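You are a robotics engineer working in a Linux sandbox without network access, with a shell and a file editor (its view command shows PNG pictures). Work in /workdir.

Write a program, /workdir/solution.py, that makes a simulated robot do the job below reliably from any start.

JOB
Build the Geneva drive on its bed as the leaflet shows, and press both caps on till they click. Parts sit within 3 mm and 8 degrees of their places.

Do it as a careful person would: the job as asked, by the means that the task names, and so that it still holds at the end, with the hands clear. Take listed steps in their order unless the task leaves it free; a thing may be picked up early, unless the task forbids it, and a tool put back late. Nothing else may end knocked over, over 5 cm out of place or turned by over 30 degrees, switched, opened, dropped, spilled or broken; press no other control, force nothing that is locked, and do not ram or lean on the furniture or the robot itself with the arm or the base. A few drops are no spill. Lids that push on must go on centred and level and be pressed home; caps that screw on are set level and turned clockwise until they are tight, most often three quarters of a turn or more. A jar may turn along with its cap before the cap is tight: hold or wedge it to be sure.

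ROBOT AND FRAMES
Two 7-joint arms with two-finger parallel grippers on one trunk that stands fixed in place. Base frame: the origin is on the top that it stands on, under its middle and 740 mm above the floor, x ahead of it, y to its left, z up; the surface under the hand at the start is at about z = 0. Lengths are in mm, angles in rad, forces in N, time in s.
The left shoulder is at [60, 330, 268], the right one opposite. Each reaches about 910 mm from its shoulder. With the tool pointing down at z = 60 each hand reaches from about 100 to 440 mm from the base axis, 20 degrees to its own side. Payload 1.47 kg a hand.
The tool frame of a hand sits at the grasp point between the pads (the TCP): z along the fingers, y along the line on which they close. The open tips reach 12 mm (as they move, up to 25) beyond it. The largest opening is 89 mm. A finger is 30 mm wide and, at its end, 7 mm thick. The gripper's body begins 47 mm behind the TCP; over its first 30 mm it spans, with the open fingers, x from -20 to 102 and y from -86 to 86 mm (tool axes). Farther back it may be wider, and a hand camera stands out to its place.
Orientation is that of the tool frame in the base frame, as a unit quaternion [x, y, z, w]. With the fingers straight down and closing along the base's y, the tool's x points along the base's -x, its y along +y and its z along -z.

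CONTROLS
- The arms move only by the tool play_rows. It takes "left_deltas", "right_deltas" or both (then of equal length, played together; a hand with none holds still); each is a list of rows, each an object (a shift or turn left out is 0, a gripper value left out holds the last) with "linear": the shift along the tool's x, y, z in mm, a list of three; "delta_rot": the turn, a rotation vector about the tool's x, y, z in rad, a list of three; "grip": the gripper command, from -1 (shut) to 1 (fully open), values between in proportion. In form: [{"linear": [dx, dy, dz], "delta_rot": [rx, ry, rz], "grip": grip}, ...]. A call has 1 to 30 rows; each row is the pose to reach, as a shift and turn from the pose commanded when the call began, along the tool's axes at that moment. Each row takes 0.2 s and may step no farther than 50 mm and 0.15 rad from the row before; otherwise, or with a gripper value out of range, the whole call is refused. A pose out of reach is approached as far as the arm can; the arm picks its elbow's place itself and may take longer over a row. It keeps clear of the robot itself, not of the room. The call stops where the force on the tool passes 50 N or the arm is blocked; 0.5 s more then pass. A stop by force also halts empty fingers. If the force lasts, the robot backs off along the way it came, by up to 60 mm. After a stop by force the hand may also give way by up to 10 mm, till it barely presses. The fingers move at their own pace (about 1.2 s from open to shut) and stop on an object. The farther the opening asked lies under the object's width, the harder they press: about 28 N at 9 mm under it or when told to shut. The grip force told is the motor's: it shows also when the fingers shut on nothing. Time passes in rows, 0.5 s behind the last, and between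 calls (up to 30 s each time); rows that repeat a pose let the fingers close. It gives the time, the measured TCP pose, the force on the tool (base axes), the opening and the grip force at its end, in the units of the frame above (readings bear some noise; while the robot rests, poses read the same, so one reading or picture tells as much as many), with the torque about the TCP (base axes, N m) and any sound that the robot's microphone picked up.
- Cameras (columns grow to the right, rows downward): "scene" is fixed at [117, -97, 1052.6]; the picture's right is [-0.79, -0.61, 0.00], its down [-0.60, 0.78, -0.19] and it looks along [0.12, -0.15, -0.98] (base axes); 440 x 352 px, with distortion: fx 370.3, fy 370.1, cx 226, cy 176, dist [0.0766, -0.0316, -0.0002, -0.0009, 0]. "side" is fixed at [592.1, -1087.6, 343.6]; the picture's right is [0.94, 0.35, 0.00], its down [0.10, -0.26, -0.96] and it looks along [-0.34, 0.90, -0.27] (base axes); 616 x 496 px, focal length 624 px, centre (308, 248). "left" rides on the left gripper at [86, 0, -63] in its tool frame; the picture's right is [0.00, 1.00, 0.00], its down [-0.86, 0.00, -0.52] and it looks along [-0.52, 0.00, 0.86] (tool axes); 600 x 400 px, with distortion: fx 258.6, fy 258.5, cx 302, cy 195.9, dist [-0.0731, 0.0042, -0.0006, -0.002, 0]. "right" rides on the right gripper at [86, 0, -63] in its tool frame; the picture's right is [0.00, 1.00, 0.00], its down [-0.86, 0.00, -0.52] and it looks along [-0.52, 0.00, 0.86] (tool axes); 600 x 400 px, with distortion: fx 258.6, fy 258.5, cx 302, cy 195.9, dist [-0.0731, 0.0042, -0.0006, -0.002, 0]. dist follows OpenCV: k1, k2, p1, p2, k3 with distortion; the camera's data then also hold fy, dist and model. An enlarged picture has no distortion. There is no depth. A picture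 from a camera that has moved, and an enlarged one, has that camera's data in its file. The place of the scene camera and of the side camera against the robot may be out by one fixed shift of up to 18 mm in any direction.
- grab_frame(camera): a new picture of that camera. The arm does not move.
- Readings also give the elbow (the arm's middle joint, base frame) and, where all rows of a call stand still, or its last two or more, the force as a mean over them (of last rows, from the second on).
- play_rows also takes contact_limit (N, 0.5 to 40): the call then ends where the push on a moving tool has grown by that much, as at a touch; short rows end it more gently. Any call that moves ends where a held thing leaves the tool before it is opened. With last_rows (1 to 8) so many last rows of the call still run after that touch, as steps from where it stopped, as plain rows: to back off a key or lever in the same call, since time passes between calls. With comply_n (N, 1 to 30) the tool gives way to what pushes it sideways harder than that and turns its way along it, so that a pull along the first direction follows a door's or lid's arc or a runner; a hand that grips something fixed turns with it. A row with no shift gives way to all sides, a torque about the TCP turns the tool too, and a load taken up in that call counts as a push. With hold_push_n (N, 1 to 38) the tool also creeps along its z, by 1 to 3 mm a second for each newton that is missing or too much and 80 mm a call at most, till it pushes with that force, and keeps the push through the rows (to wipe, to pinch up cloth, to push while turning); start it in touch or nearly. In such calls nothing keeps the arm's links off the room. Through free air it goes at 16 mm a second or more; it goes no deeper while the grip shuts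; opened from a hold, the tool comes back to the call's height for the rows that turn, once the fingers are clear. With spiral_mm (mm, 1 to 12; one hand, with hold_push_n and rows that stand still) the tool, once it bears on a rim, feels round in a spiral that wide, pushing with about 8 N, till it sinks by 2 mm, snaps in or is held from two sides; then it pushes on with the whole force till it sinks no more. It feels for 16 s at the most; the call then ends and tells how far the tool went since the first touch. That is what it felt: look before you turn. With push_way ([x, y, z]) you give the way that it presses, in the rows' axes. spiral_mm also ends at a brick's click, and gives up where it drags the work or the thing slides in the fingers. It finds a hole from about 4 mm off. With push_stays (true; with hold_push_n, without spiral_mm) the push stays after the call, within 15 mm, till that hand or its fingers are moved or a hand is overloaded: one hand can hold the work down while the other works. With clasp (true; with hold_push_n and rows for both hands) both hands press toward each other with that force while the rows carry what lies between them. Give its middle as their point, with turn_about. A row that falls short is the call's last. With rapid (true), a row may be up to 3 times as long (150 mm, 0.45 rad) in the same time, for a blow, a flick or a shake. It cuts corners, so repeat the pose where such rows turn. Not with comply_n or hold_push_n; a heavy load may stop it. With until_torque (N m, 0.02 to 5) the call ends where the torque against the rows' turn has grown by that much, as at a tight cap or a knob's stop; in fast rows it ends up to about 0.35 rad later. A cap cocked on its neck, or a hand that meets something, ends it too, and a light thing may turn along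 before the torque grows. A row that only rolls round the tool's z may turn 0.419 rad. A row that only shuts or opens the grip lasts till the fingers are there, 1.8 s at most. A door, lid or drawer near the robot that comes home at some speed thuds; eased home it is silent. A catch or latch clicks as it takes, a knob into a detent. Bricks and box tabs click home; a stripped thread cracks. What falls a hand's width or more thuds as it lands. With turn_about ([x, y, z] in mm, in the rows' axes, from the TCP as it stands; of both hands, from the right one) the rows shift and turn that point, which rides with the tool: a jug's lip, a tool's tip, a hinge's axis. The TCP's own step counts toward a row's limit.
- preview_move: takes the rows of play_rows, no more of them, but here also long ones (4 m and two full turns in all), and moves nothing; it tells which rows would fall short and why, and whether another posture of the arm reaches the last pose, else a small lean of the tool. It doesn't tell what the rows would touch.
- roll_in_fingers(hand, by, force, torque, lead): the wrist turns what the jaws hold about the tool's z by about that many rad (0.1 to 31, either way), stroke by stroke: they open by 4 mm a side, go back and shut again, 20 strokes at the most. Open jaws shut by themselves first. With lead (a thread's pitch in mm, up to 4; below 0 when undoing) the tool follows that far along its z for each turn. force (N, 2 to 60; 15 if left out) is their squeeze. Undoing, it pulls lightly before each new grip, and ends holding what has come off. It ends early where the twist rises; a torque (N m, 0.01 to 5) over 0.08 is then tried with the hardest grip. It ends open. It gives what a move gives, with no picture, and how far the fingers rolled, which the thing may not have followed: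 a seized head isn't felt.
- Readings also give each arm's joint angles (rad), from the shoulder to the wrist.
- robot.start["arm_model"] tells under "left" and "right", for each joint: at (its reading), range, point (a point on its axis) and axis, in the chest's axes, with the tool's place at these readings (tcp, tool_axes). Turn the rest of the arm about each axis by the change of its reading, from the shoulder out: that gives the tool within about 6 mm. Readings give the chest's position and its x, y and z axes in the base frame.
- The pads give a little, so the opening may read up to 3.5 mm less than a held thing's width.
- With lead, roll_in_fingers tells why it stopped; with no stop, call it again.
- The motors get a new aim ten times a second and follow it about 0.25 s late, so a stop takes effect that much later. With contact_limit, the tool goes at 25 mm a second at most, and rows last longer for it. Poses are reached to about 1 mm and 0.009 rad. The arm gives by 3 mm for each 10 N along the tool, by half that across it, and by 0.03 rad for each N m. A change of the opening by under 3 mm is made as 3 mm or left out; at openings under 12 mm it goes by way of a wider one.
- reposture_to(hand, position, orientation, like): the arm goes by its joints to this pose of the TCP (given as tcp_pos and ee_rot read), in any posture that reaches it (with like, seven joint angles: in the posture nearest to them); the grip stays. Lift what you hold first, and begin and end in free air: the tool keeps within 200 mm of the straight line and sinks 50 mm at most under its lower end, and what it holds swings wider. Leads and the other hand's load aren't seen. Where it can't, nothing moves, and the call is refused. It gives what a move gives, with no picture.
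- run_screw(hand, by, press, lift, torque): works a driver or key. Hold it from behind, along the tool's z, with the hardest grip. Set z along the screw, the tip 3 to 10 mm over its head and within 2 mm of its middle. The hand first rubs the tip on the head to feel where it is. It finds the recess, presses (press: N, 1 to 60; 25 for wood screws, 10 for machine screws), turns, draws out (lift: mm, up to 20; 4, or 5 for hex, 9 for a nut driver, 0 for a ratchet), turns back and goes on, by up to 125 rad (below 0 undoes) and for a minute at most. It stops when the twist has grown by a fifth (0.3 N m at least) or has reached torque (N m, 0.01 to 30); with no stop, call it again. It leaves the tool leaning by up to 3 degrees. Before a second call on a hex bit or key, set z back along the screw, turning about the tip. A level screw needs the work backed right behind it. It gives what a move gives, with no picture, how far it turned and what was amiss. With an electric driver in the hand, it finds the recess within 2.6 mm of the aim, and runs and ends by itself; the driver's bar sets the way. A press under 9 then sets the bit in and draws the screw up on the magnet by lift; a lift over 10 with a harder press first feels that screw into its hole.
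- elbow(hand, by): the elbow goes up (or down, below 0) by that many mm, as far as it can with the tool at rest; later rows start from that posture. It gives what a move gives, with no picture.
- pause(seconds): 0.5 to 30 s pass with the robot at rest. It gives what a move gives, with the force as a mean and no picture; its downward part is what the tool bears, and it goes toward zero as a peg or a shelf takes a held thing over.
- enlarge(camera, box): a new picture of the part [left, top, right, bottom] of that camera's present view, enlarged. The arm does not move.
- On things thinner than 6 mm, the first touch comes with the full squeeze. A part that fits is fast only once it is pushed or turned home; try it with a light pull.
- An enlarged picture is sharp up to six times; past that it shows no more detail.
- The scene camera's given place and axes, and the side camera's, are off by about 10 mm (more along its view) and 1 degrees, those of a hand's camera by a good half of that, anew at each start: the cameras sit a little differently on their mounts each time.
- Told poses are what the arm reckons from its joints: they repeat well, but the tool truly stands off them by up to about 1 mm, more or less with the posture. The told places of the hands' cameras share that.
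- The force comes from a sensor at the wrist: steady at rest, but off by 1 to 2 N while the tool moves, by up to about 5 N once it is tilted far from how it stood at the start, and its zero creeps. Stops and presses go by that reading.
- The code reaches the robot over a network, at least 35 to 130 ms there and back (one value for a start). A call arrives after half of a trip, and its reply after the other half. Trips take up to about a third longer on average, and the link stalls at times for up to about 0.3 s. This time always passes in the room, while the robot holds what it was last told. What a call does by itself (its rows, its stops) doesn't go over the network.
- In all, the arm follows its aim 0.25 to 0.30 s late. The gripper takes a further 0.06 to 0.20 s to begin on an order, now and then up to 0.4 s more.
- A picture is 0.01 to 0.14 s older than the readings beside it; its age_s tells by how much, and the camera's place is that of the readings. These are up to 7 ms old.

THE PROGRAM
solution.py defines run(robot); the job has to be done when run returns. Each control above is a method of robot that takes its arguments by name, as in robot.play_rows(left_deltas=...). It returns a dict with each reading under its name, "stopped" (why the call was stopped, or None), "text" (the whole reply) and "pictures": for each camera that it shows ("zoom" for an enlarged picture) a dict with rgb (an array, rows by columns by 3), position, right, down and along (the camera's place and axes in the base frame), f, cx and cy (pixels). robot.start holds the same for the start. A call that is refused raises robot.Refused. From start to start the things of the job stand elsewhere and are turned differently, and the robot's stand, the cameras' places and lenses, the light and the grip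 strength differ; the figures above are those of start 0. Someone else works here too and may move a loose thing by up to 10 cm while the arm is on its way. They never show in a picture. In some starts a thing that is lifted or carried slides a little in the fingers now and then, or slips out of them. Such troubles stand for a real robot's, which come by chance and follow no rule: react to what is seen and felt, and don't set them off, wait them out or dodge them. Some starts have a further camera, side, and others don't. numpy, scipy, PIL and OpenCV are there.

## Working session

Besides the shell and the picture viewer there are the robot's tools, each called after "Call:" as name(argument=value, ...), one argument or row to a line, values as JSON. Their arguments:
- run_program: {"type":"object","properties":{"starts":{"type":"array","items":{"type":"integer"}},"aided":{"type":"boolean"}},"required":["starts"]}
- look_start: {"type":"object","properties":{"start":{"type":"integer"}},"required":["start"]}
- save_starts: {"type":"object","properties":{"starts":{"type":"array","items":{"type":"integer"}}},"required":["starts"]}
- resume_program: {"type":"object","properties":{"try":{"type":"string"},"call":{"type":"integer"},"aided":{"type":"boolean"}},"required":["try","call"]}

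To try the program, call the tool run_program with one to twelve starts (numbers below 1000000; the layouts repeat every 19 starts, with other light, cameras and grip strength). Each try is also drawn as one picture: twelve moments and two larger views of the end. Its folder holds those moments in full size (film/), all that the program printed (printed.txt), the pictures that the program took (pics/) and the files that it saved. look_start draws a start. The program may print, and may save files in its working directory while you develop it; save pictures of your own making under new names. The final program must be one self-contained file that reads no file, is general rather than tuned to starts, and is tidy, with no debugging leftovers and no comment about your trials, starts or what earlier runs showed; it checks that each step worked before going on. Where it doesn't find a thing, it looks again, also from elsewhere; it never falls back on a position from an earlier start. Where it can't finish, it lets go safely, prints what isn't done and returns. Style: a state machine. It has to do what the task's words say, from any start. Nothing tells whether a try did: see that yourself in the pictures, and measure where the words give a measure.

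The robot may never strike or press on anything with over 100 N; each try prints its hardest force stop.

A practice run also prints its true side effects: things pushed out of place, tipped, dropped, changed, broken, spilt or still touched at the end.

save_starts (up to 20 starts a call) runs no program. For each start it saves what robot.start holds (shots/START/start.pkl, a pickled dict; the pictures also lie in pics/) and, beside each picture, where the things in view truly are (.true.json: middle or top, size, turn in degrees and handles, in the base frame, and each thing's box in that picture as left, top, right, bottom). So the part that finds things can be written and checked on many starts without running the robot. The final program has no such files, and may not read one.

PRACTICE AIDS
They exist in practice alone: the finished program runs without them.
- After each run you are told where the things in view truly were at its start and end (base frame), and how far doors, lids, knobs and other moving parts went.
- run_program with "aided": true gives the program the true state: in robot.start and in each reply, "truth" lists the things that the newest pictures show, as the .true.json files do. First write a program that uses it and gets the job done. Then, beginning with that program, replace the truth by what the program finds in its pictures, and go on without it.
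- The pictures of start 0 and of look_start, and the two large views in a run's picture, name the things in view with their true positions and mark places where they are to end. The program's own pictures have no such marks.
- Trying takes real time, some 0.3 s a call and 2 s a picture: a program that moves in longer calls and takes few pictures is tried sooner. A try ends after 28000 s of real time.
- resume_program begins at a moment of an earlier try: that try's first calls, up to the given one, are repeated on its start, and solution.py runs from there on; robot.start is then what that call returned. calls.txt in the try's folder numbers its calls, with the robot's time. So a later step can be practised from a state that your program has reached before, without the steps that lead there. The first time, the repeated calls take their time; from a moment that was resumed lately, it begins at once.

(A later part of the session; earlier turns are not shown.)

```bash
cd /workdir; cat src/60_build.py
```

```text
# ------------------------------------------------------------------ the job

MOST_STEPS = 500
MOST_TROUBLES = 24      # with any one part

State = Enum("State", "SURVEY SEARCH RELOCATE EXAMINE CALIBRATE CHOOSE APPROACH GRASP CARRY ALIGN INSERT TRUE_UP "
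                      "RELEASE PRESS CHECK SET_DOWN INSPECT RECOVER FINISH")


class Builder:
    """The state machine; each state is the method of its name, and returns the next."""

    def __init__(self, robot):
        self.robot = robot
        self.arms = [Arm(robot, "right"), Arm(robot, "left")]
        self.scene, self.scene_aligned = Camera(robot, "scene"), False
        self.bench = Bench(self.arms)
        self.pilot = Pilot(self.bench)
        self.arm = self.part = self.plan = self.lookouts = None
        self.troubles = Counter()

    def run(self):
        state = State.SURVEY
        for _ in range(MOST_STEPS):
            if state is State.FINISH or self.troubles[self.part] > MOST_TROUBLES:
                break
            state = self.step(state)
        self.step(State.FINISH)
        missing = [part.kind.name for part in self.bench.parts if not part.fitted]
        print("Not fitted: " + ", ".join(missing) if missing else "The Geneva drive is built.")

    def step(self, state):
        try:
            return getattr(self, state.name.lower())()
        except (Trouble, self.robot.Refused) as trouble:
            print(f"{state.name} ({self.part.kind.name if self.part else 'bed'}): {trouble}")
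            self.troubles[self.part] += 1
            return State.RECOVER

    # ---- finding things

    def sought(self):
        """The things to look for: the bed until a camera has been trued by it, then the loose parts."""
        if not (self.bench.bed.known and any(arm.calibrated for arm in self.arms)):
            return [self.bench.bed]
        return [part for part in self.bench.parts if part.carrier is None]

    def found(self):
        """Whether enough is known to go on: everything at first, later the part that is due."""
        return self.bench.bed.known and all(thing.known for thing in ([self.part] if self.part else self.sought()))

    def scan(self, view, doubt, within=500):
        """Searches a wide picture; for a strayed part it takes up the best lead that is near enough to its last place."""
        part, lost = self.part, self.part and self.part.strayed
        take_stock(self.bench, view, [thing for thing in self.sought() if not (lost and thing is part)], doubt)
        if lost and not part.known:
            hints = [(norm((place - part.last_place)[:2]), strength, part.misses(place), place)
                     for strength, place in leads(self.bench, view, part) if self.bench.within_bounds(place)]
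            rated = [(min(away, 250) - 500 * strength + 150 * misses, place) for away, strength, misses, place in hints
                     if away < within and misses < 2 and strength > 0.48 - 0.2 * part.searches]
            if rated:
                part.put(frame(min(rated, key=itemgetter(0))[1] - part.shape.middle), doubt=doubt + 10)

    def survey(self):
        """Looks over the bench with the scene camera."""
        for arm in self.arms:
            self.pilot.stow(arm)
        view, bed = self.scene.panorama(), self.bench.bed
        if not self.scene_aligned and bed.known and not bed.doubt:
            self.scene_aligned = align_scene(self.bench, self.scene, view)
        self.scan(view, 4 if self.scene_aligned else 35)
        arms = sorted(self.arms, key=lambda arm: not arm.calibrated)
        self.lookouts = product(arms, ((0.5, 600), (0, 330), (1.2, 330), (-0.7, 400), (1.9, 250)))
        return State.CHOOSE if self.found() else State.SEARCH

    def search(self):
        """Looks for what is missing from one more place, with a hand's camera."""
        for self.arm, (bearing, distance) in self.lookouts:
            linkage = self.arm.linkage
            target = linkage.from_polar(np.r_[-bearing * np.sign(linkage.shoulder[1]), distance, np.zeros(5)])[:3, 3]
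            if self.bench.within_bounds(target) and self.pilot.face(self.arm, target, 520):
                self.scan(self.arm.camera.panorama(2), 4 if self.arm.calibrated else 25)
                return State.CHOOSE if self.found() else State.SEARCH
        if self.part is None and self.bench.bed.known:
            return State.CHOOSE
        lost = self.part or self.bench.bed
        lost.missed_at, lost.searches = [], lost.searches + 1
        self.troubles[self.part] += 4
        raise Trouble("it is nowhere to be seen")

    def relocate(self):
        """Looks round the place where the part was last; from over its home it may have dropped into it."""
        arm, part = self.arm, self.part
        if part.known:
            part.forget()
        if part.last_place is None:
            return State.SURVEY
        if norm((part.last_place - apply(part.home, part.shape.middle))[:2]) < 10 and not part.misses(part.last_place):
            part.put(part.home)
            return State.CHOOSE
        for turn in (0, 1.6, -1.6):
            if self.pilot.face(arm, part.last_place * (1, 1, 0), 330, turn):
                self.scan(arm.camera.panorama(2), 2 if arm.calibrated else 25, 220)
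            if part.known:
                return State.CHOOSE
        return State.SURVEY

    def examine(self):
        """Finds out how a strayed part lies, looking from several sides."""
        arm, part, looks = self.arm, self.part, []
        place, reach = part.middle, 20 + part.doubt
        for turn in (0, 1.6, -1.6, 0.7, -0.7, 2.5, -2.5):
            if len(looks) < 3 and self.pilot.face(arm, place, 230, turn):
                view = arm.camera.close_up(place + (reach + part.shape.radius) * np.vstack([np.eye(3), -np.eye(3)]))
                looks.append((view, screens(self.bench, arm, part)))
        score, pose = find_pose(looks, part.kind, part.pose, reach) if looks else (0, None)
        if score < (0.55 if len(looks) > 1 else 0.7) - 0.04 * max(part.searches - 1, 0) or not self.bench.within_bounds(pose[:3, 3]):
            self.miss(2)
        part.put(pose)
        part.strayed = False
        return State.CHOOSE

    def calibrate(self):
        """Learns where the arm's camera truly sits, from several looks at the bed."""
        arm, bench, sightings = self.arm, self.bench, []
        bed, guess, reach = bench.bed, bench.bed.pose, 25 + bench.bed.doubt
        for manner in ((420, 0, 0), (230, -1.4, 0), (260, 0, 100), (260, 0, -100), (230, 1.4, 0)):
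            if self.pilot.face(arm, apply(guess, BED.middle), *manner):
                view = arm.camera.close_up(surroundings(BED, guess, reach - 10))
                score, pose = match(view, BED_KIND, guess, screens(bench, arm, bed), reach, 0.06, FREE)
                if score > 0.45:
                    sightings.append((view.pose @ inv(arm.camera.fix), inv(view.pose) @ pose))
                    guess, reach = flat(*pose[:2, 3], 0, yaw_of(pose)), 35
        while len(sightings) >= (3 if bed.doubt else 2):
            fix, place, misfits = fit_mount(sightings, bed)
            if misfits.max() < 2:
                arm.camera.fix, arm.calibrated = fix, True
                bed.put(place)
                return State.CHOOSE if self.part else State.SURVEY
            del sightings[misfits.argmax()]
        bed.missed_at.append(bed.middle)
        if bed.doubt:
            bed.forget()
        raise Trouble("the bed isn't seen well enough")

    # ---- taking a part

    def choose(self):
        """Takes up the next step of the leaflet, and plans the grasp for it."""
        bench = self.bench
        if not any(arm.calibrated for arm in self.arms):
            self.arm = bench.main_arm
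            return State.CALIBRATE
        self.part = part = next((part for part in bench.parts if not part.fitted), None)
        if part is None:
            return State.INSPECT
        if not part.known:
            return State.SURVEY
        arms = sorted(self.arms, key=lambda arm: (not arm.calibrated, arm is not self.arm))
        if part.strayed:
            self.arm = arms[0]
            return State.EXAMINE
        self.plan = Planner(bench, part, arms).plan() or Planner(bench, part, arms, tight=True).plan()
        if self.plan is None:
            for arm in arms:
                arm.barred = []
            raise Trouble("there is no way to take it")
        self.arm = self.plan.arm
        return State.APPROACH if self.arm.calibrated else State.CALIBRATE

    def miss(self, weight=1):
        self.part.missed_at += [self.part.middle] * weight
        self.part.forget()
        raise Trouble("it is not where it was")

    def approach(self):
        """Goes over the part and looks at it; plans anew if it isn't as was thought."""
        arm, part, bench = self.arm, self.part, self.bench
        self.pilot.go(arm, bench.way_up(part, self.plan.grasp)[-1], WIDEST)
        before, reach = part.pose, 14 + part.doubt
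        view, others = arm.camera.close_up(surroundings(part.shape, before, reach + 6)), screens(bench, arm, part)
        rivals = [part] + [other for other in bench.parts if other.kind is not part.kind and part.may_be_mistaken and other.may_be_mistaken]
        fits = {rival: match(view, rival.kind, before, others, reach, np.pi if part.doubt else 0.12, part.slack) for rival in rivals}
        found = max(fits, key=lambda rival: fits[rival][0])
        score, pose = fits[found]
        if score < 0.45:
            self.miss()
        if found is not part:
            part.local, part.doubt = found.local, found.doubt
            found.put(pose)
            return State.CHOOSE
        part.put(nearest_twin(part.kind, pose, before), part.carrier)
        if part.kind is POINTER_KIND and not part.handled:
            bench.block.put(shifted(pose, (0, 0, -part.kind.rest)))
        shift, turn = norm(part.middle - apply(before, part.shape.middle)), norm(rotvec(part.pose @ inv(before)))
        return State.GRASP if shift < 8 and turn < 0.12 else State.CHOOSE

    def grasp(self):
        arm, part, grip = self.arm, self.part, self.plan.grip
        way = self.bench.way_up(part, self.plan.grasp)
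        arm.play(straight(arm.pose, way[-1]), self.plan.opening)
        self.pilot.descend(arm, way[-2::-1])
        if not locate(self.bench, arm, part, 6, slack=part.slack):
            self.miss()
        arm.move(frame((part.pose @ self.plan.grasp)[:3, 3], arm.pose[:3, :3]), 3)
        arm.grip(grip.width - 10)
        if not arm.holds(grip.width):
            raise Trouble(f"the jaws closed to {arm.opening:.0f} mm")
        threaded, arm.clicked = part.threaded, False
        part.put(part.pose, arm)
        part.handled, part.missed_at, part.searches = True, [], 0
        part.local[1, 3] -= apply(part.local, grip.middle)[1]
        if threaded:
            return State.INSERT
        if not arm.play(self.bench.way_up(part, inv(part.local), low=True)[1:]) and arm.reply["stopped"]:
            raise Trouble(arm.reply["stopped"])
        return State.CARRY if self.plan.final else State.SET_DOWN

    # ---- fitting it

    def tool_for(self, pose, rise=0.0):
        """Where the tool has to be for the held part to stand that far above a pose."""
        return shifted(pose, (0, 0, rise)) @ inv(self.part.local)

    def goal(self):
        """The part's home, turned the way that is nearest to the plan."""
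        return nearest_twin(self.part.kind, self.part.home, self.plan.goal)

    def feel_held(self):
        if not self.arm.holds(self.plan.grip.width):
            raise Trouble("it is not in the hand")

    def sight_held(self):
        """Looks how the part lies in the fingers."""
        self.feel_held()
        locate(self.bench, self.arm, self.part, 7, slack=IN_HAND)

    def sight_base(self, turn):
        """Looks at the bed and at what the part goes onto; that may have turned by up to turn."""
        arm, bench, base = self.arm, self.bench, self.part.base
        if not (locate(bench, arm, bench.bed, 8) or locate(bench, arm, bench.bed, 110, 0.8)):
            raise Trouble("the bed is not where it was")
        if base is not bench.bed:
            locate(bench, arm, base, 2, turn, ON_POST)

    def carry(self):
        above = self.tool_for(self.goal(), self.bench.cruise + 10 - self.part.home[2, 3])
        self.pilot.skim(self.arm, above)
        self.pilot.rise(self.arm)
        self.feel_held()
        if not self.pilot.travel(self.arm, above):
            self.troubles[self.part] += 1
            return State.SET_DOWN
        self.sight_held()
        self.sight_base(0.5)
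        return State.ALIGN

    def align(self):
        """Brings the part down to just above its place, and looks again from there."""
        arm, part = self.arm, self.part
        high = self.tool_for(self.goal(), self.bench.cruise - part.home[2, 3])
        if self.bench.room(arm).gap(self.tool_for(self.goal()), self.plan.grip.width) < -2:
            return State.SET_DOWN
        arm.move(high, 20)
        self.pilot.descend(arm, straight(high, self.tool_for(self.goal(), part.depth + 8), 15))
        self.sight_held()
        self.sight_base(0)
        return State.INSERT

    def slide(self, to, step, limit):
        """Lowers the held part toward a height, giving way sideways, till it meets that much resistance."""
        arm, part = self.arm, self.part
        way = part.height - to
        if not part.kind.period:    # a ring drops the last bit by itself, so the fingertips keep off what is under it
            way = min(way, arm.fingertips - part.home[2, 3] - 3)
        if way > 1:
            arm.lift(-way, step=step, comply_n=1, contact_limit=limit)
        self.feel_held()

    def stir(self):
        """Moves the held part round in small, sinking circles, to free it where it has caught on a chamfer's end."""
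        steps = [(1.2 * np.cos(turn), 1.2 * np.sin(turn), -0.5 - 0.2 * turn) for turn in np.arange(1, 13) * TAU / 6]
        self.arm.play([shifted(self.arm.pose, step) for step in [*steps, (0, 0, -3.2)]], contact_limit=15)

    def enter(self):
        """Finds the way in: straight down, then from places round about."""
        arm, part = self.arm, self.part
        ahead, inside = pointing_down(yaw_of(arm.pose)), max(part.depth - 8, 6.5)
        for x, y in ((0, 0), (0, 0), (2, 0), (-2, 0), (0, 2), (0, -2), (4, 0), (-4, 0)):
            arm.move(shifted(self.tool_for(self.goal(), part.depth + 3), ahead @ (x, y, 0)), 3, contact_limit=5)
            self.slide(part.depth - 11, 1, 8)
            if inside <= part.height < part.depth - 1:
                self.stir()
                self.slide(part.depth - 11, 1, 12)
            if part.height < inside:
                return
            arm.lift(part.depth + 6 - part.height, step=4)
            self.sight_held()
            if part.pose[2, 2] < np.cos(0.15):
                raise Trouble("it has tipped in the fingers")
            self.sight_base(0.2)
        raise Trouble("it doesn't go on")

    def wiggle(self):
        """Turns the part to and fro under a light push."""
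        arm, part, axes = self.arm, self.part, self.part.pose[:3, :3]
        for way, turn in product((1, -1), (0.02, 0.04, 0.06, 0.08)):
            if part.height > 2:
                tool = self.tool_for(frame(part.pose[:3, 3], axes) @ flat(yaw=way * turn))
                arm.play([tool] * 3, hold_push_n=4, push_way=(-arm.pose[2, :3]).tolist())

    def insert(self):
        part = self.part
        if not part.threaded:
            self.enter()
        if part.height > 14:
            self.slide(13, 5, 12)
        self.slide(-3, 1, 5)
        enough = 2 if part.kind.period else max(7, part.depth / 4)
        if part.height > enough and part.kind.period:
            self.wiggle()
        if part.height > enough or part.kind is CAP_KIND:
            self.sight_held()
        if part.height > enough:
            raise Trouble(f"it stops {part.height:.1f} mm short")
        return State.TRUE_UP if part.kind is HANDLE_KIND and abs(part.askew) > 0.05 else State.RELEASE

    def true_up(self):
        """Turns the crank back by its handle, going past the mark by the play of the hexagon."""
        part = self.part
        start, turn = part.pose, -part.askew
        yaws = np.r_[np.arange(0, abs(turn) + 0.05, 0.025), abs(turn)] * np.sign(turn)
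        self.arm.play([self.tool_for(start @ flat(yaw=yaw)) for yaw in yaws], contact_limit=10)
        part.base.local = part.base.seat @ flat(yaw=part.askew)
        return State.RELEASE

    def release(self):
        arm, part = self.arm, self.part
        pose = shifted(self.goal(), (0, 0, part.height if part.kind is CAP_KIND else 0))
        arm.grip(self.plan.opening)
        part.put(pose, part.base)
        arm.lift(self.bench.cruise - pose[2, 3], step=15, opening=self.plan.opening)
        return State.PRESS if part.kind is CAP_KIND else State.CHECK

    def press(self):
        """Pushes on a cap with the shut fingertips, ever harder, till it clicks."""
        arm, part = self.arm, self.part
        arm.grip(0)
        axes = pointing_down(yaw_of(arm.pose))
        tool = frame(apply(part.pose, (0, 0, 15)) - axes @ (0, 0, tip_reach(0)), axes)
        arm.move(shifted(tool, (0, 0, 20)), 15)
        arm.move(shifted(tool, (0, 0, 6)), 7, contact_limit=5)
        arm.move(shifted(tool, (0, 0, -6)), 2, contact_limit=3)
        for push in (10, 20, 30, 38, 38):
            if not arm.clicked:
                arm.play([arm.pose] * 8, hold_push_n=push)
        arm.lift(35, step=15)
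        if not arm.clicked:
            raise Trouble("it hasn't clicked")
        part.local, part.fitted = part.seat, True
        return State.CHOOSE

    def verify(self):
        """Looks whether the part sits in its place."""
        part = self.part
        part.fitted = False
        if not locate(self.bench, self.arm, part, 3, 0.3 * (part.kind is HANDLE_KIND), SLIDING):
            part.forget()
            raise Trouble("it is not seen in its place")
        if not part.threaded or part.height > 4 or part.kind is HANDLE_KIND and abs(part.askew) > 0.1:
            raise Trouble(f"it sits {part.height:.1f} mm high and {np.degrees(part.askew):.0f} degrees off")
        part.local, part.fitted = part.seat @ flat(yaw=yaw_of(part.local)), True

    def check(self):
        self.arm.grip(WIDEST)
        self.sight_base(0.5)
        self.verify()
        return State.INSPECT if self.part.kind is POINTER_KIND else State.CHOOSE

    def inspect(self):
        """Looks at the parts that lie on top from another place, before the caps go on and after."""
        if self.pilot.face(self.arm, self.bench.bed.middle, 230) and locate(self.bench, self.arm, self.bench.bed, 8):
            for self.part in self.bench.parts[5:8]:
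                self.verify()
        return State.FINISH if all(part.fitted for part in self.bench.parts) else State.CHOOSE

    # ---- when something is amiss

    def lay_down(self):
        """Lowers the held part till it touches, lets go of it and draws back."""
        arm, part = self.arm, self.part
        arm.lift(-min(part.shape.lowest(part.pose) + 4, arm.fingertips - 1.5), step=1.5, contact_limit=2.5)
        arm.grip(self.plan.opening)
        part.forget()
        arm.move(arm.pose @ flat(z=-35), 10)
        arm.lift(self.bench.cruise + 25 - arm.pose[2, 3], step=20)

    def set_down(self):
        """Takes the held part to a bare patch of the bench."""
        arm, part, bench, grasp = self.arm, self.part, self.bench, inv(self.part.local)
        stance = stance_for(part, self.plan.goal[:3, :3], grasp, self.plan.opening)
        goals = [place @ stance for place in bench.free_places(part)]
        end = best_goal(bench.room(arm), part.pose, goals, grasp, self.plan.opening, bench.cruise)
        if end is None:
            raise Trouble("there is no place to set it down")
        above = self.tool_for(end[1], LOW)
        if not self.pilot.route(arm, above):
            self.pilot.rise(arm)
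        self.pilot.go(arm, above)
        self.sight_held()
        self.pilot.descend(arm, straight(arm.pose, self.tool_for(end[1], 7), 15))
        self.lay_down()
        self.troubles[part] += 1
        return State.RELOCATE

    def recover(self):
        """Gets the hand clear after a step that failed, and goes back as far as need be."""
        arm, part = self.arm, self.part
        if part is None or arm.stowed and not self.bench.held:
            return State.SURVEY
        arm.wait(1.5)
        if self.bench.held and arm.holds(self.plan.grip.width):
            self.pilot.rise(arm, plumb=True)
            return State.CARRY if self.plan.final and self.troubles[part] % 3 else State.SET_DOWN
        if self.bench.held:
            part.forget()
        if self.plan and arm.opening < self.plan.opening - 3:
            arm.grip(self.plan.opening)
        self.pilot.rise(arm)
        return State.CHOOSE if part.known and part.threaded else State.RELOCATE

    def finish(self):
        """Puts down what is still in the hand, and folds both arms away."""
        if self.bench.held:
            self.step(State.SET_DOWN)
        if self.bench.held:
            self.lay_down()
        for arm in self.arms:
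            if not arm.stowed:
                self.pilot.rise(arm)
                self.pilot.stow(arm)


def run(robot):
    Builder(robot).run()
```

```bash
cd /workdir; cat src/40_bench.py
```

```text
# ------------------------------------------------------------------ what is known of the bench

# How far a thing's x, y, z and its turns about these may be off when it is looked at.
RESTING = (4, 4, 0.03, 0.0003, 0.0003, 0.1)
TUMBLED = (4, 4, 6, 0.2, 0.2, 0.2)
SETTLED = (1, 1, 1, 0.02, 0.02, 0.02)
FREE = (10, 10, 10, 0.04, 0.04, 0.06)
IN_HAND = (0.7, 0.7, 2, 0.04, 0.04, 0.02)
ON_POST = (1, 1, 0.03, 0.0003, 0.0003, 0.05)
SLIDING = (0.7, 0.7, 2, 0.005, 0.005, 0.05)

LOW = 23.0      # how high a part is carried where the bench is bare


class Thing:
    """A thing with its pose on what carries it: the bench (None), another thing, or an arm."""

    def __init__(self, kind, base=None, seat=None, depth=0.0):
        self.kind, self.shape = kind, kind.shape
        self.base, self.seat, self.depth = base, seat, depth    # where it belongs, and how far it slides on
        self.carrier, self.local, self.doubt = None, None, 0.0
        self.fitted = self.handled = self.strayed = False       # a strayed part may lie any way up
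        self.last_place, self.missed_at, self.searches = None, [], 0

    @property
    def known(self):
        return self.local is not None

    @property
    def pose(self):
        return self.local if self.carrier is None else self.carrier.pose @ self.local

    @property
    def middle(self):
        return apply(self.pose, self.shape.middle)

    @property
    def home(self):
        return self.base.pose @ self.seat

    @property
    def nominal(self):
        """Its home if what it sits on is turned just as the leaflet shows."""
        return self.base.nominal @ self.seat if self.base else self.pose

    @property
    def height(self):
        """How far it stands above its home."""
        return self.pose[2, 3] - self.home[2, 3]

    @property
    def threaded(self):
        """Whether it is on its post, pin or hexagon, or in its socket."""
        return norm(self.pose[:2, 3] - self.home[:2, 3]) < 4.5 and self.height < self.depth - 1 and self.pose[2, 2] > 0.99

    @property
    def askew(self):
        """How far it is turned from the way the leaflet shows."""
        return wrap(yaw_of(self.pose) - yaw_of(self.nominal), self.kind.period) if self.kind.period else 0.0

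    @property
    def may_be_mistaken(self):
        """Whether it looks like another kind from afar, and hasn't been seen from near."""
        return self.kind in LOOKALIKES and not self.handled and (self.doubt > 0 or not self.known)

    @property
    def slack(self):
        return SLIDING if self.threaded else RESTING

    def put(self, pose, carrier=None, doubt=0.0):
        self.carrier, self.doubt = carrier, doubt
        self.local = pose if carrier is None else inv(carrier.pose) @ pose

    def forget(self):
        self.last_place = self.last_place if self.strayed else self.middle
        self.carrier, self.local, self.fitted, self.strayed = None, None, False, True

    def misses(self, place):
        """How often it was looked for in vain at a place."""
        return sum(norm((place - other)[:2]) < 22 for other in self.missed_at)

    def balls(self, margin):
        return np.c_[apply(self.pose, self.shape.cloud), np.full(len(self.shape.cloud), margin)]


class Bench:
    """The bed, the parts in the leaflet's order, and what else is in the arms' way."""

    def __init__(self, arms):
        self.arms = arms
        self.ground = [arm.linkage.shoulder[:2] for arm in arms]    # places that are known to be on the bench
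        self.bed, self.block, self.leaflet = Thing(BED_KIND), Thing(BLOCK_KIND), Thing(LEAFLET_KIND)
        crank = Thing(CRANK_KIND, self.bed, flat(CRANK_POST, 0, 23), 53)
        star = Thing(STAR_KIND, self.bed, flat(STAR_POST, 0, 32), 44)
        self.parts = [Thing(SHORT_KIND, self.bed, flat(CRANK_POST, 0, 15), 61),
                      Thing(TALL_KIND, self.bed, flat(STAR_POST, 0, 15), 61),
                      crank, Thing(ROLLER_KIND, crank, flat(-35, 0, 8), 12), star,
                      Thing(HANDLE_KIND, crank, flat(0, 0, 33), 10), Thing(DIAL_KIND, star, flat(0, 0, 24), 10),
                      Thing(POINTER_KIND, self.bed, flat(SOCKET, 0, 15), 15),
                      Thing(CAP_KIND, self.bed, flat(CRANK_POST, 0, 66.5), 9.5),
                      Thing(CAP_KIND, self.bed, flat(STAR_POST, 0, 66.5), 9.5)]

    def things(self, but=()):
        """The things whose places are known and that no hand holds."""
        return [thing for thing in (self.bed, self.block, *self.parts)
                if thing.known and thing is not self.held and thing not in but]

    @property
    def cruise(self):
        """The height above which nothing stands on the bench but the leaflet."""
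        return max([76] + [apply(thing.pose, thing.shape.corners)[:, 2].max() for thing in self.things()]) + 12

    @property
    def held(self):
        return next((part for part in self.parts if isinstance(part.carrier, Arm)), None)

    @property
    def main_arm(self):
        return min(self.arms, key=lambda arm: norm(arm.linkage.shoulder - self.bed.middle))

    def way_up(self, part, grasp, low=False):
        """The tool's poses from its grasp on a part to where the part is above everything or, if low, just free."""
        upward = part.depth + 3 if part.threaded or part.kind is POINTER_KIND else 3
        rise = max((0 if low else self.cruise) - part.shape.lowest(part.pose), LOW, upward + 14)
        return [part.pose @ grasp] + ascent(part.pose @ grasp, rise, upward)

    def within_bounds(self, place):
        """Whether a place is neither behind the robot nor behind the leaflet."""
        x, y, _ = apply(inv(self.leaflet.pose), place) if self.leaflet.known else (0, -1, 0)
        return place[0] > -90 and y < (130 if abs(x) > 225 else 0)

    def landing(self, place, eye):
        """Where the line from an eye to a place first meets a thing; else the place itself."""
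        ray, offsets = unit(eye - place), np.vstack([thing.balls(0)[:, :3] for thing in self.things()]) - place
        along = offsets @ ray
        return place + ray * along[norm(offsets - np.outer(along, ray), axis=1) < 9].max(initial=0)

    def other(self, arm):
        return self.arms[1 - self.arms.index(arm)]

    def fixtures(self, arm):
        """Balls round what is tall: the mast, the other arm and the leaflet."""
        balls = [MAST, self.other(arm).balls(STOWED)]
        if self.leaflet.known:
            face = apply(LEAFLET_LEAN, [(x, y, -6) for x in np.linspace(-205, 205, 22) for y in np.linspace(10, 300, 16)])
            rear = [(x, y, z) for x in np.linspace(-190, 190, 7) for y in range(170, 600, 70) for z in (50, 130, 210)]
            balls += [np.c_[apply(self.leaflet.pose, face), np.full(len(face), 14 + self.leaflet.doubt)],
                      np.c_[apply(self.leaflet.pose, rear), np.full(len(rear), 50 + self.leaflet.doubt)]]
        return np.vstack(balls)

    def room(self, arm, touching=(), without=(), leeway=0.0):
        """The space round an arm; it may come right up to the bed's things and to those in touching."""
        exact = [thing for thing in self.things() if thing.fitted or thing in touching or thing is self.bed and not thing.doubt]
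        things = [thing.balls(0 if thing in exact else 2.5 - leeway + thing.doubt / 2) for thing in self.things(without)]
        return Room(arm, self.other(arm), self.fixtures(arm) - (0, 0, 0, 2 * leeway), things, 12 - 3 * leeway)

    def free_places(self, part):
        """Poses for a part on bare patches well inside the bench, in easy reach of the arm that is nearest to the bed."""
        arm = self.main_arm
        places = np.vstack([arc(*arm.linkage.shoulder[:2], radius, -2, 2, 40 / radius) for radius in range(300, 600, 40)])
        ground = cv2.convexHull(np.float32(self.ground))
        inside = np.array([cv2.pointPolygonTest(ground, tuple(place), True) for place in places])
        solid = self.room(arm, without=[part]).solid
        solid = solid[solid[:, 2] < 250]
        clear = (cdist(places, solid[:, :2]) - solid[:, 3]).min(1) - part.shape.radius
        merit, away = np.minimum(clear, 90) + 0.5 * np.minimum(inside, 100), norm(places - part.middle[:2], axis=1)
        usable = np.flatnonzero((clear > 25) & (inside > -30))
        best = {k for weight in (0.3, 0.03) for k in usable[np.argsort((weight * away - merit)[usable])[:5]]}
        return [flat(*places[k], 0, yaw) for k in best for yaw in np.arange(8) * TAU / 8]


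class Room:
    """Tells which poses an arm can take without touching anything."""

    def __init__(self, arm, other, fixtures, things, spare):
        self.arm, self.linkage, self.spare = arm, arm.linkage, spare
        self.solid = np.vstack([fixtures, arm.linkage.column, *things])
        self.tall = np.vstack([fixtures, *(balls[balls[:, 2] > 30][::7] for balls in things)])
        # The robot keeps a hand well away from the other arm and from its own arm's foot.
        self.guarded = np.vstack([self.solid, other.balls(STOWED) + (0, 0, 0, 70), arm.linkage.column + (0, 0, 0, 8),
                                  (*arm.linkage.shoulder[:2], 55, 82)])

    def gap(self, tool, opening, held=None):
        """The least distance from the hand, and what it holds, to anything else."""
        bodies = [(hand_shape(round(opening)), tool, self.guarded)] + ([(held.shape, tool @ held.local, self.solid)] if held else [])
        return min(min(gap_to_boxes(shape, pose, balls), shape.lowest(pose)) for shape, pose, balls in bodies)

    def reaches(self, tool):
        """Whether the arm gets there, and its links stay clear."""
        if any(norm(pose[:3, 3] - tool[:3, 3]) < 20 and norm(rotvec(inv(pose) @ tool)) < 0.15 for pose in self.arm.barred):
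            return False
        joints = self.linkage.posture(tool)
        if joints is None:
            return False
        links = self.linkage.balls(joints)
        return gap_between(links, self.tall) >= 5 and (links[:, 2] - links[:, 3]).min() >= 35

    def reaches_easily(self, tool):
        """Whether it does so with some reach to spare, both inward and outward."""
        outward = unit((tool[:3, 3] - self.linkage.shoulder) * (1, 1, 0))
        return all(self.reaches(shifted(tool, shift * outward)) for shift in (0, self.spare, -self.spare / 3))

    def bend(self, tool):
        """How far the wrist is bent at a pose in reach; a straight one moves jerkily and may turn over."""
        return abs(self.linkage.posture(tool)[5])

    def rate(self, tool, opening, above):
        """How good a pose is to come down to from the one above; None if it won't do."""
        wrist = abs(self.linkage.polar(tool)[3])
        if wrist > 2.7 or self.gap(tool, opening) < 0.5 or not (self.reaches_easily(tool) and self.reaches_easily(above)):
            return None
        gap = min(self.gap(tool + share * (above - tool), opening) for share in (0.1, 0.3, 0.6, 1))
        return min(gap, 9) - 0.6 * wrist ** 2 - 25 * max(0.5 - self.bend(tool), 0) if gap > 0.5 else None

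    def routes(self, goal, opening, held=None):
        """Lists of poses that lead clear of everything from the arm's place to the goal; with a load, the lowest first."""
        here = self.arm.pose
        ends = [(pose[:3, 3], self.gap(pose, opening, held) - 0.5, self.reaches(pose)) for pose in (here, goal)]

        def passable(pose):
            near = [end for end in ends if norm(pose[:3, 3] - end[0]) < 100]
            return (self.gap(pose, opening, held) >= min([8] + [end[1] for end in near])
                    and (self.reaches(pose) or not all(end[2] for end in near)))

        ways = detours(self.arm.polar(), self.linkage.polar(goal))
        for stations in sorted(ways, key=lambda way: way[0][2]) if held else ways:
            poses = self.arm.swing(*stations)
            if all(map(passable, poses[2::4])) and all(map(passable, poses)):
                yield poses


def detours(start, end):
    """Lists of polar stations that lead to the end: the direct way first, then higher, nearer in, or at random."""
    low, chance = max(start[2], end[2]), np.random.default_rng(0)
    ways = [[np.r_[at[0], min(at[1], farthest), height, at[3:]] for at in (start, end)]
            for height in [low, low + 50, low + 100] + [z for z in (250, 340, 420) if z > low + 120]
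            for farthest in [1000] + [limit for limit in (560, 440, 320) if limit < max(start[1], end[1])]]
    yield from ([first, last, end] for first, last in ways)
    for first, last in ways * 20:
        between = first + (last - first) * np.sort(chance.uniform(-0.2, 1.2, (2, 7)), axis=0).clip(0, 1)
        between[:, :2] = np.maximum(chance.normal(between[:, :2], (0.15, 50)), (-np.inf, 100))
        yield from ([first, *between, last, end], [*between, end])


# ------------------------------------------------------------------ choosing a grasp

TILTS = ((0,), (0.2, -0.2), (0.37, -0.37), (0.55, -0.5), (0.72, -0.58), (0.9,))
PICKS = (-0.5, -0.3, -0.13, 0, 0.3, 0.6, 0.9)       # the tool's tilts for taking a part that lies over
STEEPEST = (-0.55, 1.1)                             # and the most that it tilts to stand it up


def grasp_pose(grip, yaw, tilt):
    """The tool in a part's frame, with the fingers' lowest corner just above the grip's low end."""
    side = -1 if tilt < 0 else 1
    lead = min(15 * np.cos(tilt), max(3.5, 0.15 * (grip.high - grip.low) / max(abs(np.tan(tilt)), 1e-6)))
    corner = np.array([grip.x - side * lead * np.cos(yaw), -side * lead * np.sin(yaw), grip.low + 1.5])
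    axes = pointing_down(yaw, tilt)
    return frame(corner - axes @ (-15 * side, 0, tip_reach(grip.width)), axes)


def ascent(tool, rise, upward=3.0):
    """Poses that raise the tool by rise: straight up at first, then back along the fingers."""
    low = shifted(tool, (0, 0, min(upward, rise)))
    return straight(tool, low, 6) + straight(low, shifted(low, tool[:3, 2] * max(rise - upward, 0) / tool[2, 2]), 16)


def twins(kind, pose):
    """All the poses in which a part looks as it does in the given one."""
    return [pose @ flat(yaw=yaw) for yaw in np.arange(0, TAU - 0.01, kind.period or TAU / 24)]


def nearest_twin(kind, pose, other):
    """Of the poses in which a part looks as it does in the given one, the nearest to the other."""
    turn = yaw_of(inv(pose) @ other)
    return pose @ flat(yaw=turn - (wrap(turn, kind.period) if kind.period else 0))


def stance_for(part, rotation, grasp, opening):
    """A held part's pose, turned so, as low over the origin as it and the hand can go."""
    pose = part.shape.standing(rotation)
    return shifted(pose, (0, 0, max(1 - hand_shape(round(opening)).lowest(pose @ grasp), 0)))


def lying_ways(part, play):
    """Grasps on a part that lies over, with stances to leave it in, as (merit, grip, grasp, stance).

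    Best is to stand it up; next, to turn it part of the way; last, to take it as it lies to where there is more room.
    """
    kind, floor = part.kind, part.shape.lowest(part.pose)
    holds = [(grip, flip[:3, :3]) for grip in kind.grips for flip in kind.flips] + [(grip, spin((TAU / 4, 0, 0))) for grip in kind.pinches]
    for (grip, base, yaw), pick in product([(*hold, yaw) for hold in holds for yaw in hold[0].yaws], PICKS):
        ahead, aside, up = part.pose[2, :3] @ base @ spin((0, 0, yaw))
        tilt = wrap(np.arctan2(-ahead, up) - 0.3) + 0.3 + pick
        axes, end = base @ pointing_down(yaw, tilt), np.clip(tilt, *STEEPEST)
        short = abs(tilt - end)
        aims = [(60, part.pose[:3, :3]), (3 * short + (10 + 20 * short) * (short > kind.steady), pointing_down(yaw, end) @ axes.T)]
        for along, deep in product((-12, -11, -8, -4, 0, 4, 8, 11, 12), (2.5, 3.5, 5, 7)) if abs(aside) < 0.72 else ():
            grasp = frame(grip.middle - axes @ (along, 0, tip_reach(grip.width) - deep), axes)
            if fingers_shape(grip.width).lowest(part.pose @ grasp) > floor + 1.2:
                for cost, rotation in aims[:1 + (grip in kind.grips)]:
                    stance = stance_for(part, rotation, grasp, grip.width + play)
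                    if part.shape.lowest(stance) < 2.5:
                        yield round(min(15 - abs(along), 1.5 * deep, 7) - 10 * abs(aside) - cost), grip, grasp, stance


@dataclass
class Plan:
    """An arm, its grasp in the part's frame, and the pose in which the part is to be left."""

    arm: Arm
    grip: Grip
    grasp: np.ndarray
    opening: float
    goal: np.ndarray
    final: bool = False     # else the part is only set down where it can be taken anew


def best_goal(room, start, goals, grasp, opening, cruise):
    """The best of the goals to take a part to from its start, as (merit, goal), or None."""
    rated = [(room.rate(goal @ grasp, opening, shifted(goal @ grasp, (0, 0, cruise - goal[2, 3]))), goal) for goal in goals]
    return max(((merit - 0.02 * norm((goal - start)[:3, 3]) - 0.5 * norm(rotvec(goal @ inv(start))), goal)
                for merit, goal in rated if merit is not None), key=itemgetter(0), default=None)


class Planner:
    """Finds a way for one of the arms, the first if it can, to move a part; a tight plan keeps less clearance."""

    def __init__(self, bench, part, arms, tight=False):
        self.bench, self.part = bench, part
        self.play = 5.0 if tight else 11.0      # how much wider than the part the jaws open
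        self.rooms = [(bench.room(arm, [part], leeway=3.0 * tight), bench.room(arm, without=[part])) for arm in arms]

    def best(self, choice, ways):
        """The best plan for an arm among some (grip, grasp, goals), or None."""
        (here, there), part = self.rooms[choice], self.part
        picks = [(here.rate(part.pose @ grasp, grip.width + self.play, self.bench.way_up(part, grasp)[-1]), grip, grasp, goals)
                 for grip, grasp, goals in ways if (part.pose @ grasp)[2, 2] < -0.5]
        plans = []
        for merit, grip, grasp, goals in sorted((pick for pick in picks if pick[0] is not None), key=lambda pick: -pick[0]):
            end = best_goal(there, part.pose, goals, grasp, grip.width + self.play, self.bench.cruise)
            if end:
                plans.append((merit + end[0], Plan(here.arm, grip, grasp, grip.width + self.play, end[1])))
            if len(plans) * len(goals) >= 16:
                break
        return max(plans, key=itemgetter(0))[1] if plans else None

    def to(self, goals):
        """Plans to take the part to one of the goals, the least tilted first."""
        for level, choice in sorted(np.ndindex(len(TILTS), len(self.rooms)), key=lambda pair: pair[0] + 1.5 * pair[1]):
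            for grip in self.part.kind.grips:
                yield self.best(choice, [(grip, grasp_pose(grip, yaw, tilt), goals) for tilt in TILTS[level] for yaw in grip.yaws])

    def upright(self, places):
        """Plans to take a part that lies over to one of the places, and stand it up there if that can be done."""
        ways = sorted(lying_ways(self.part, self.play), key=lambda way: -way[0])
        for _, group in groupby(ways, key=itemgetter(0)):
            group = [(grip, grasp, [place @ stance for place in places]) for _, grip, grasp, stance in group]
            for choice in range(len(self.rooms)):
                yield self.best(choice, group)

    def plan(self):
        """Straight to the part's home if that can be done, else to a better place on the bench."""
        part = self.part
        for plan in filter(None, self.to(twins(part.kind, part.nominal if part.threaded else part.home))):
            return replace(plan, final=True)
        places = [] if part.threaded else self.bench.free_places(part)
        return next(filter(None, self.to(places) if part.pose[2, 2] > 0.75 else self.upright(places)), None)
```

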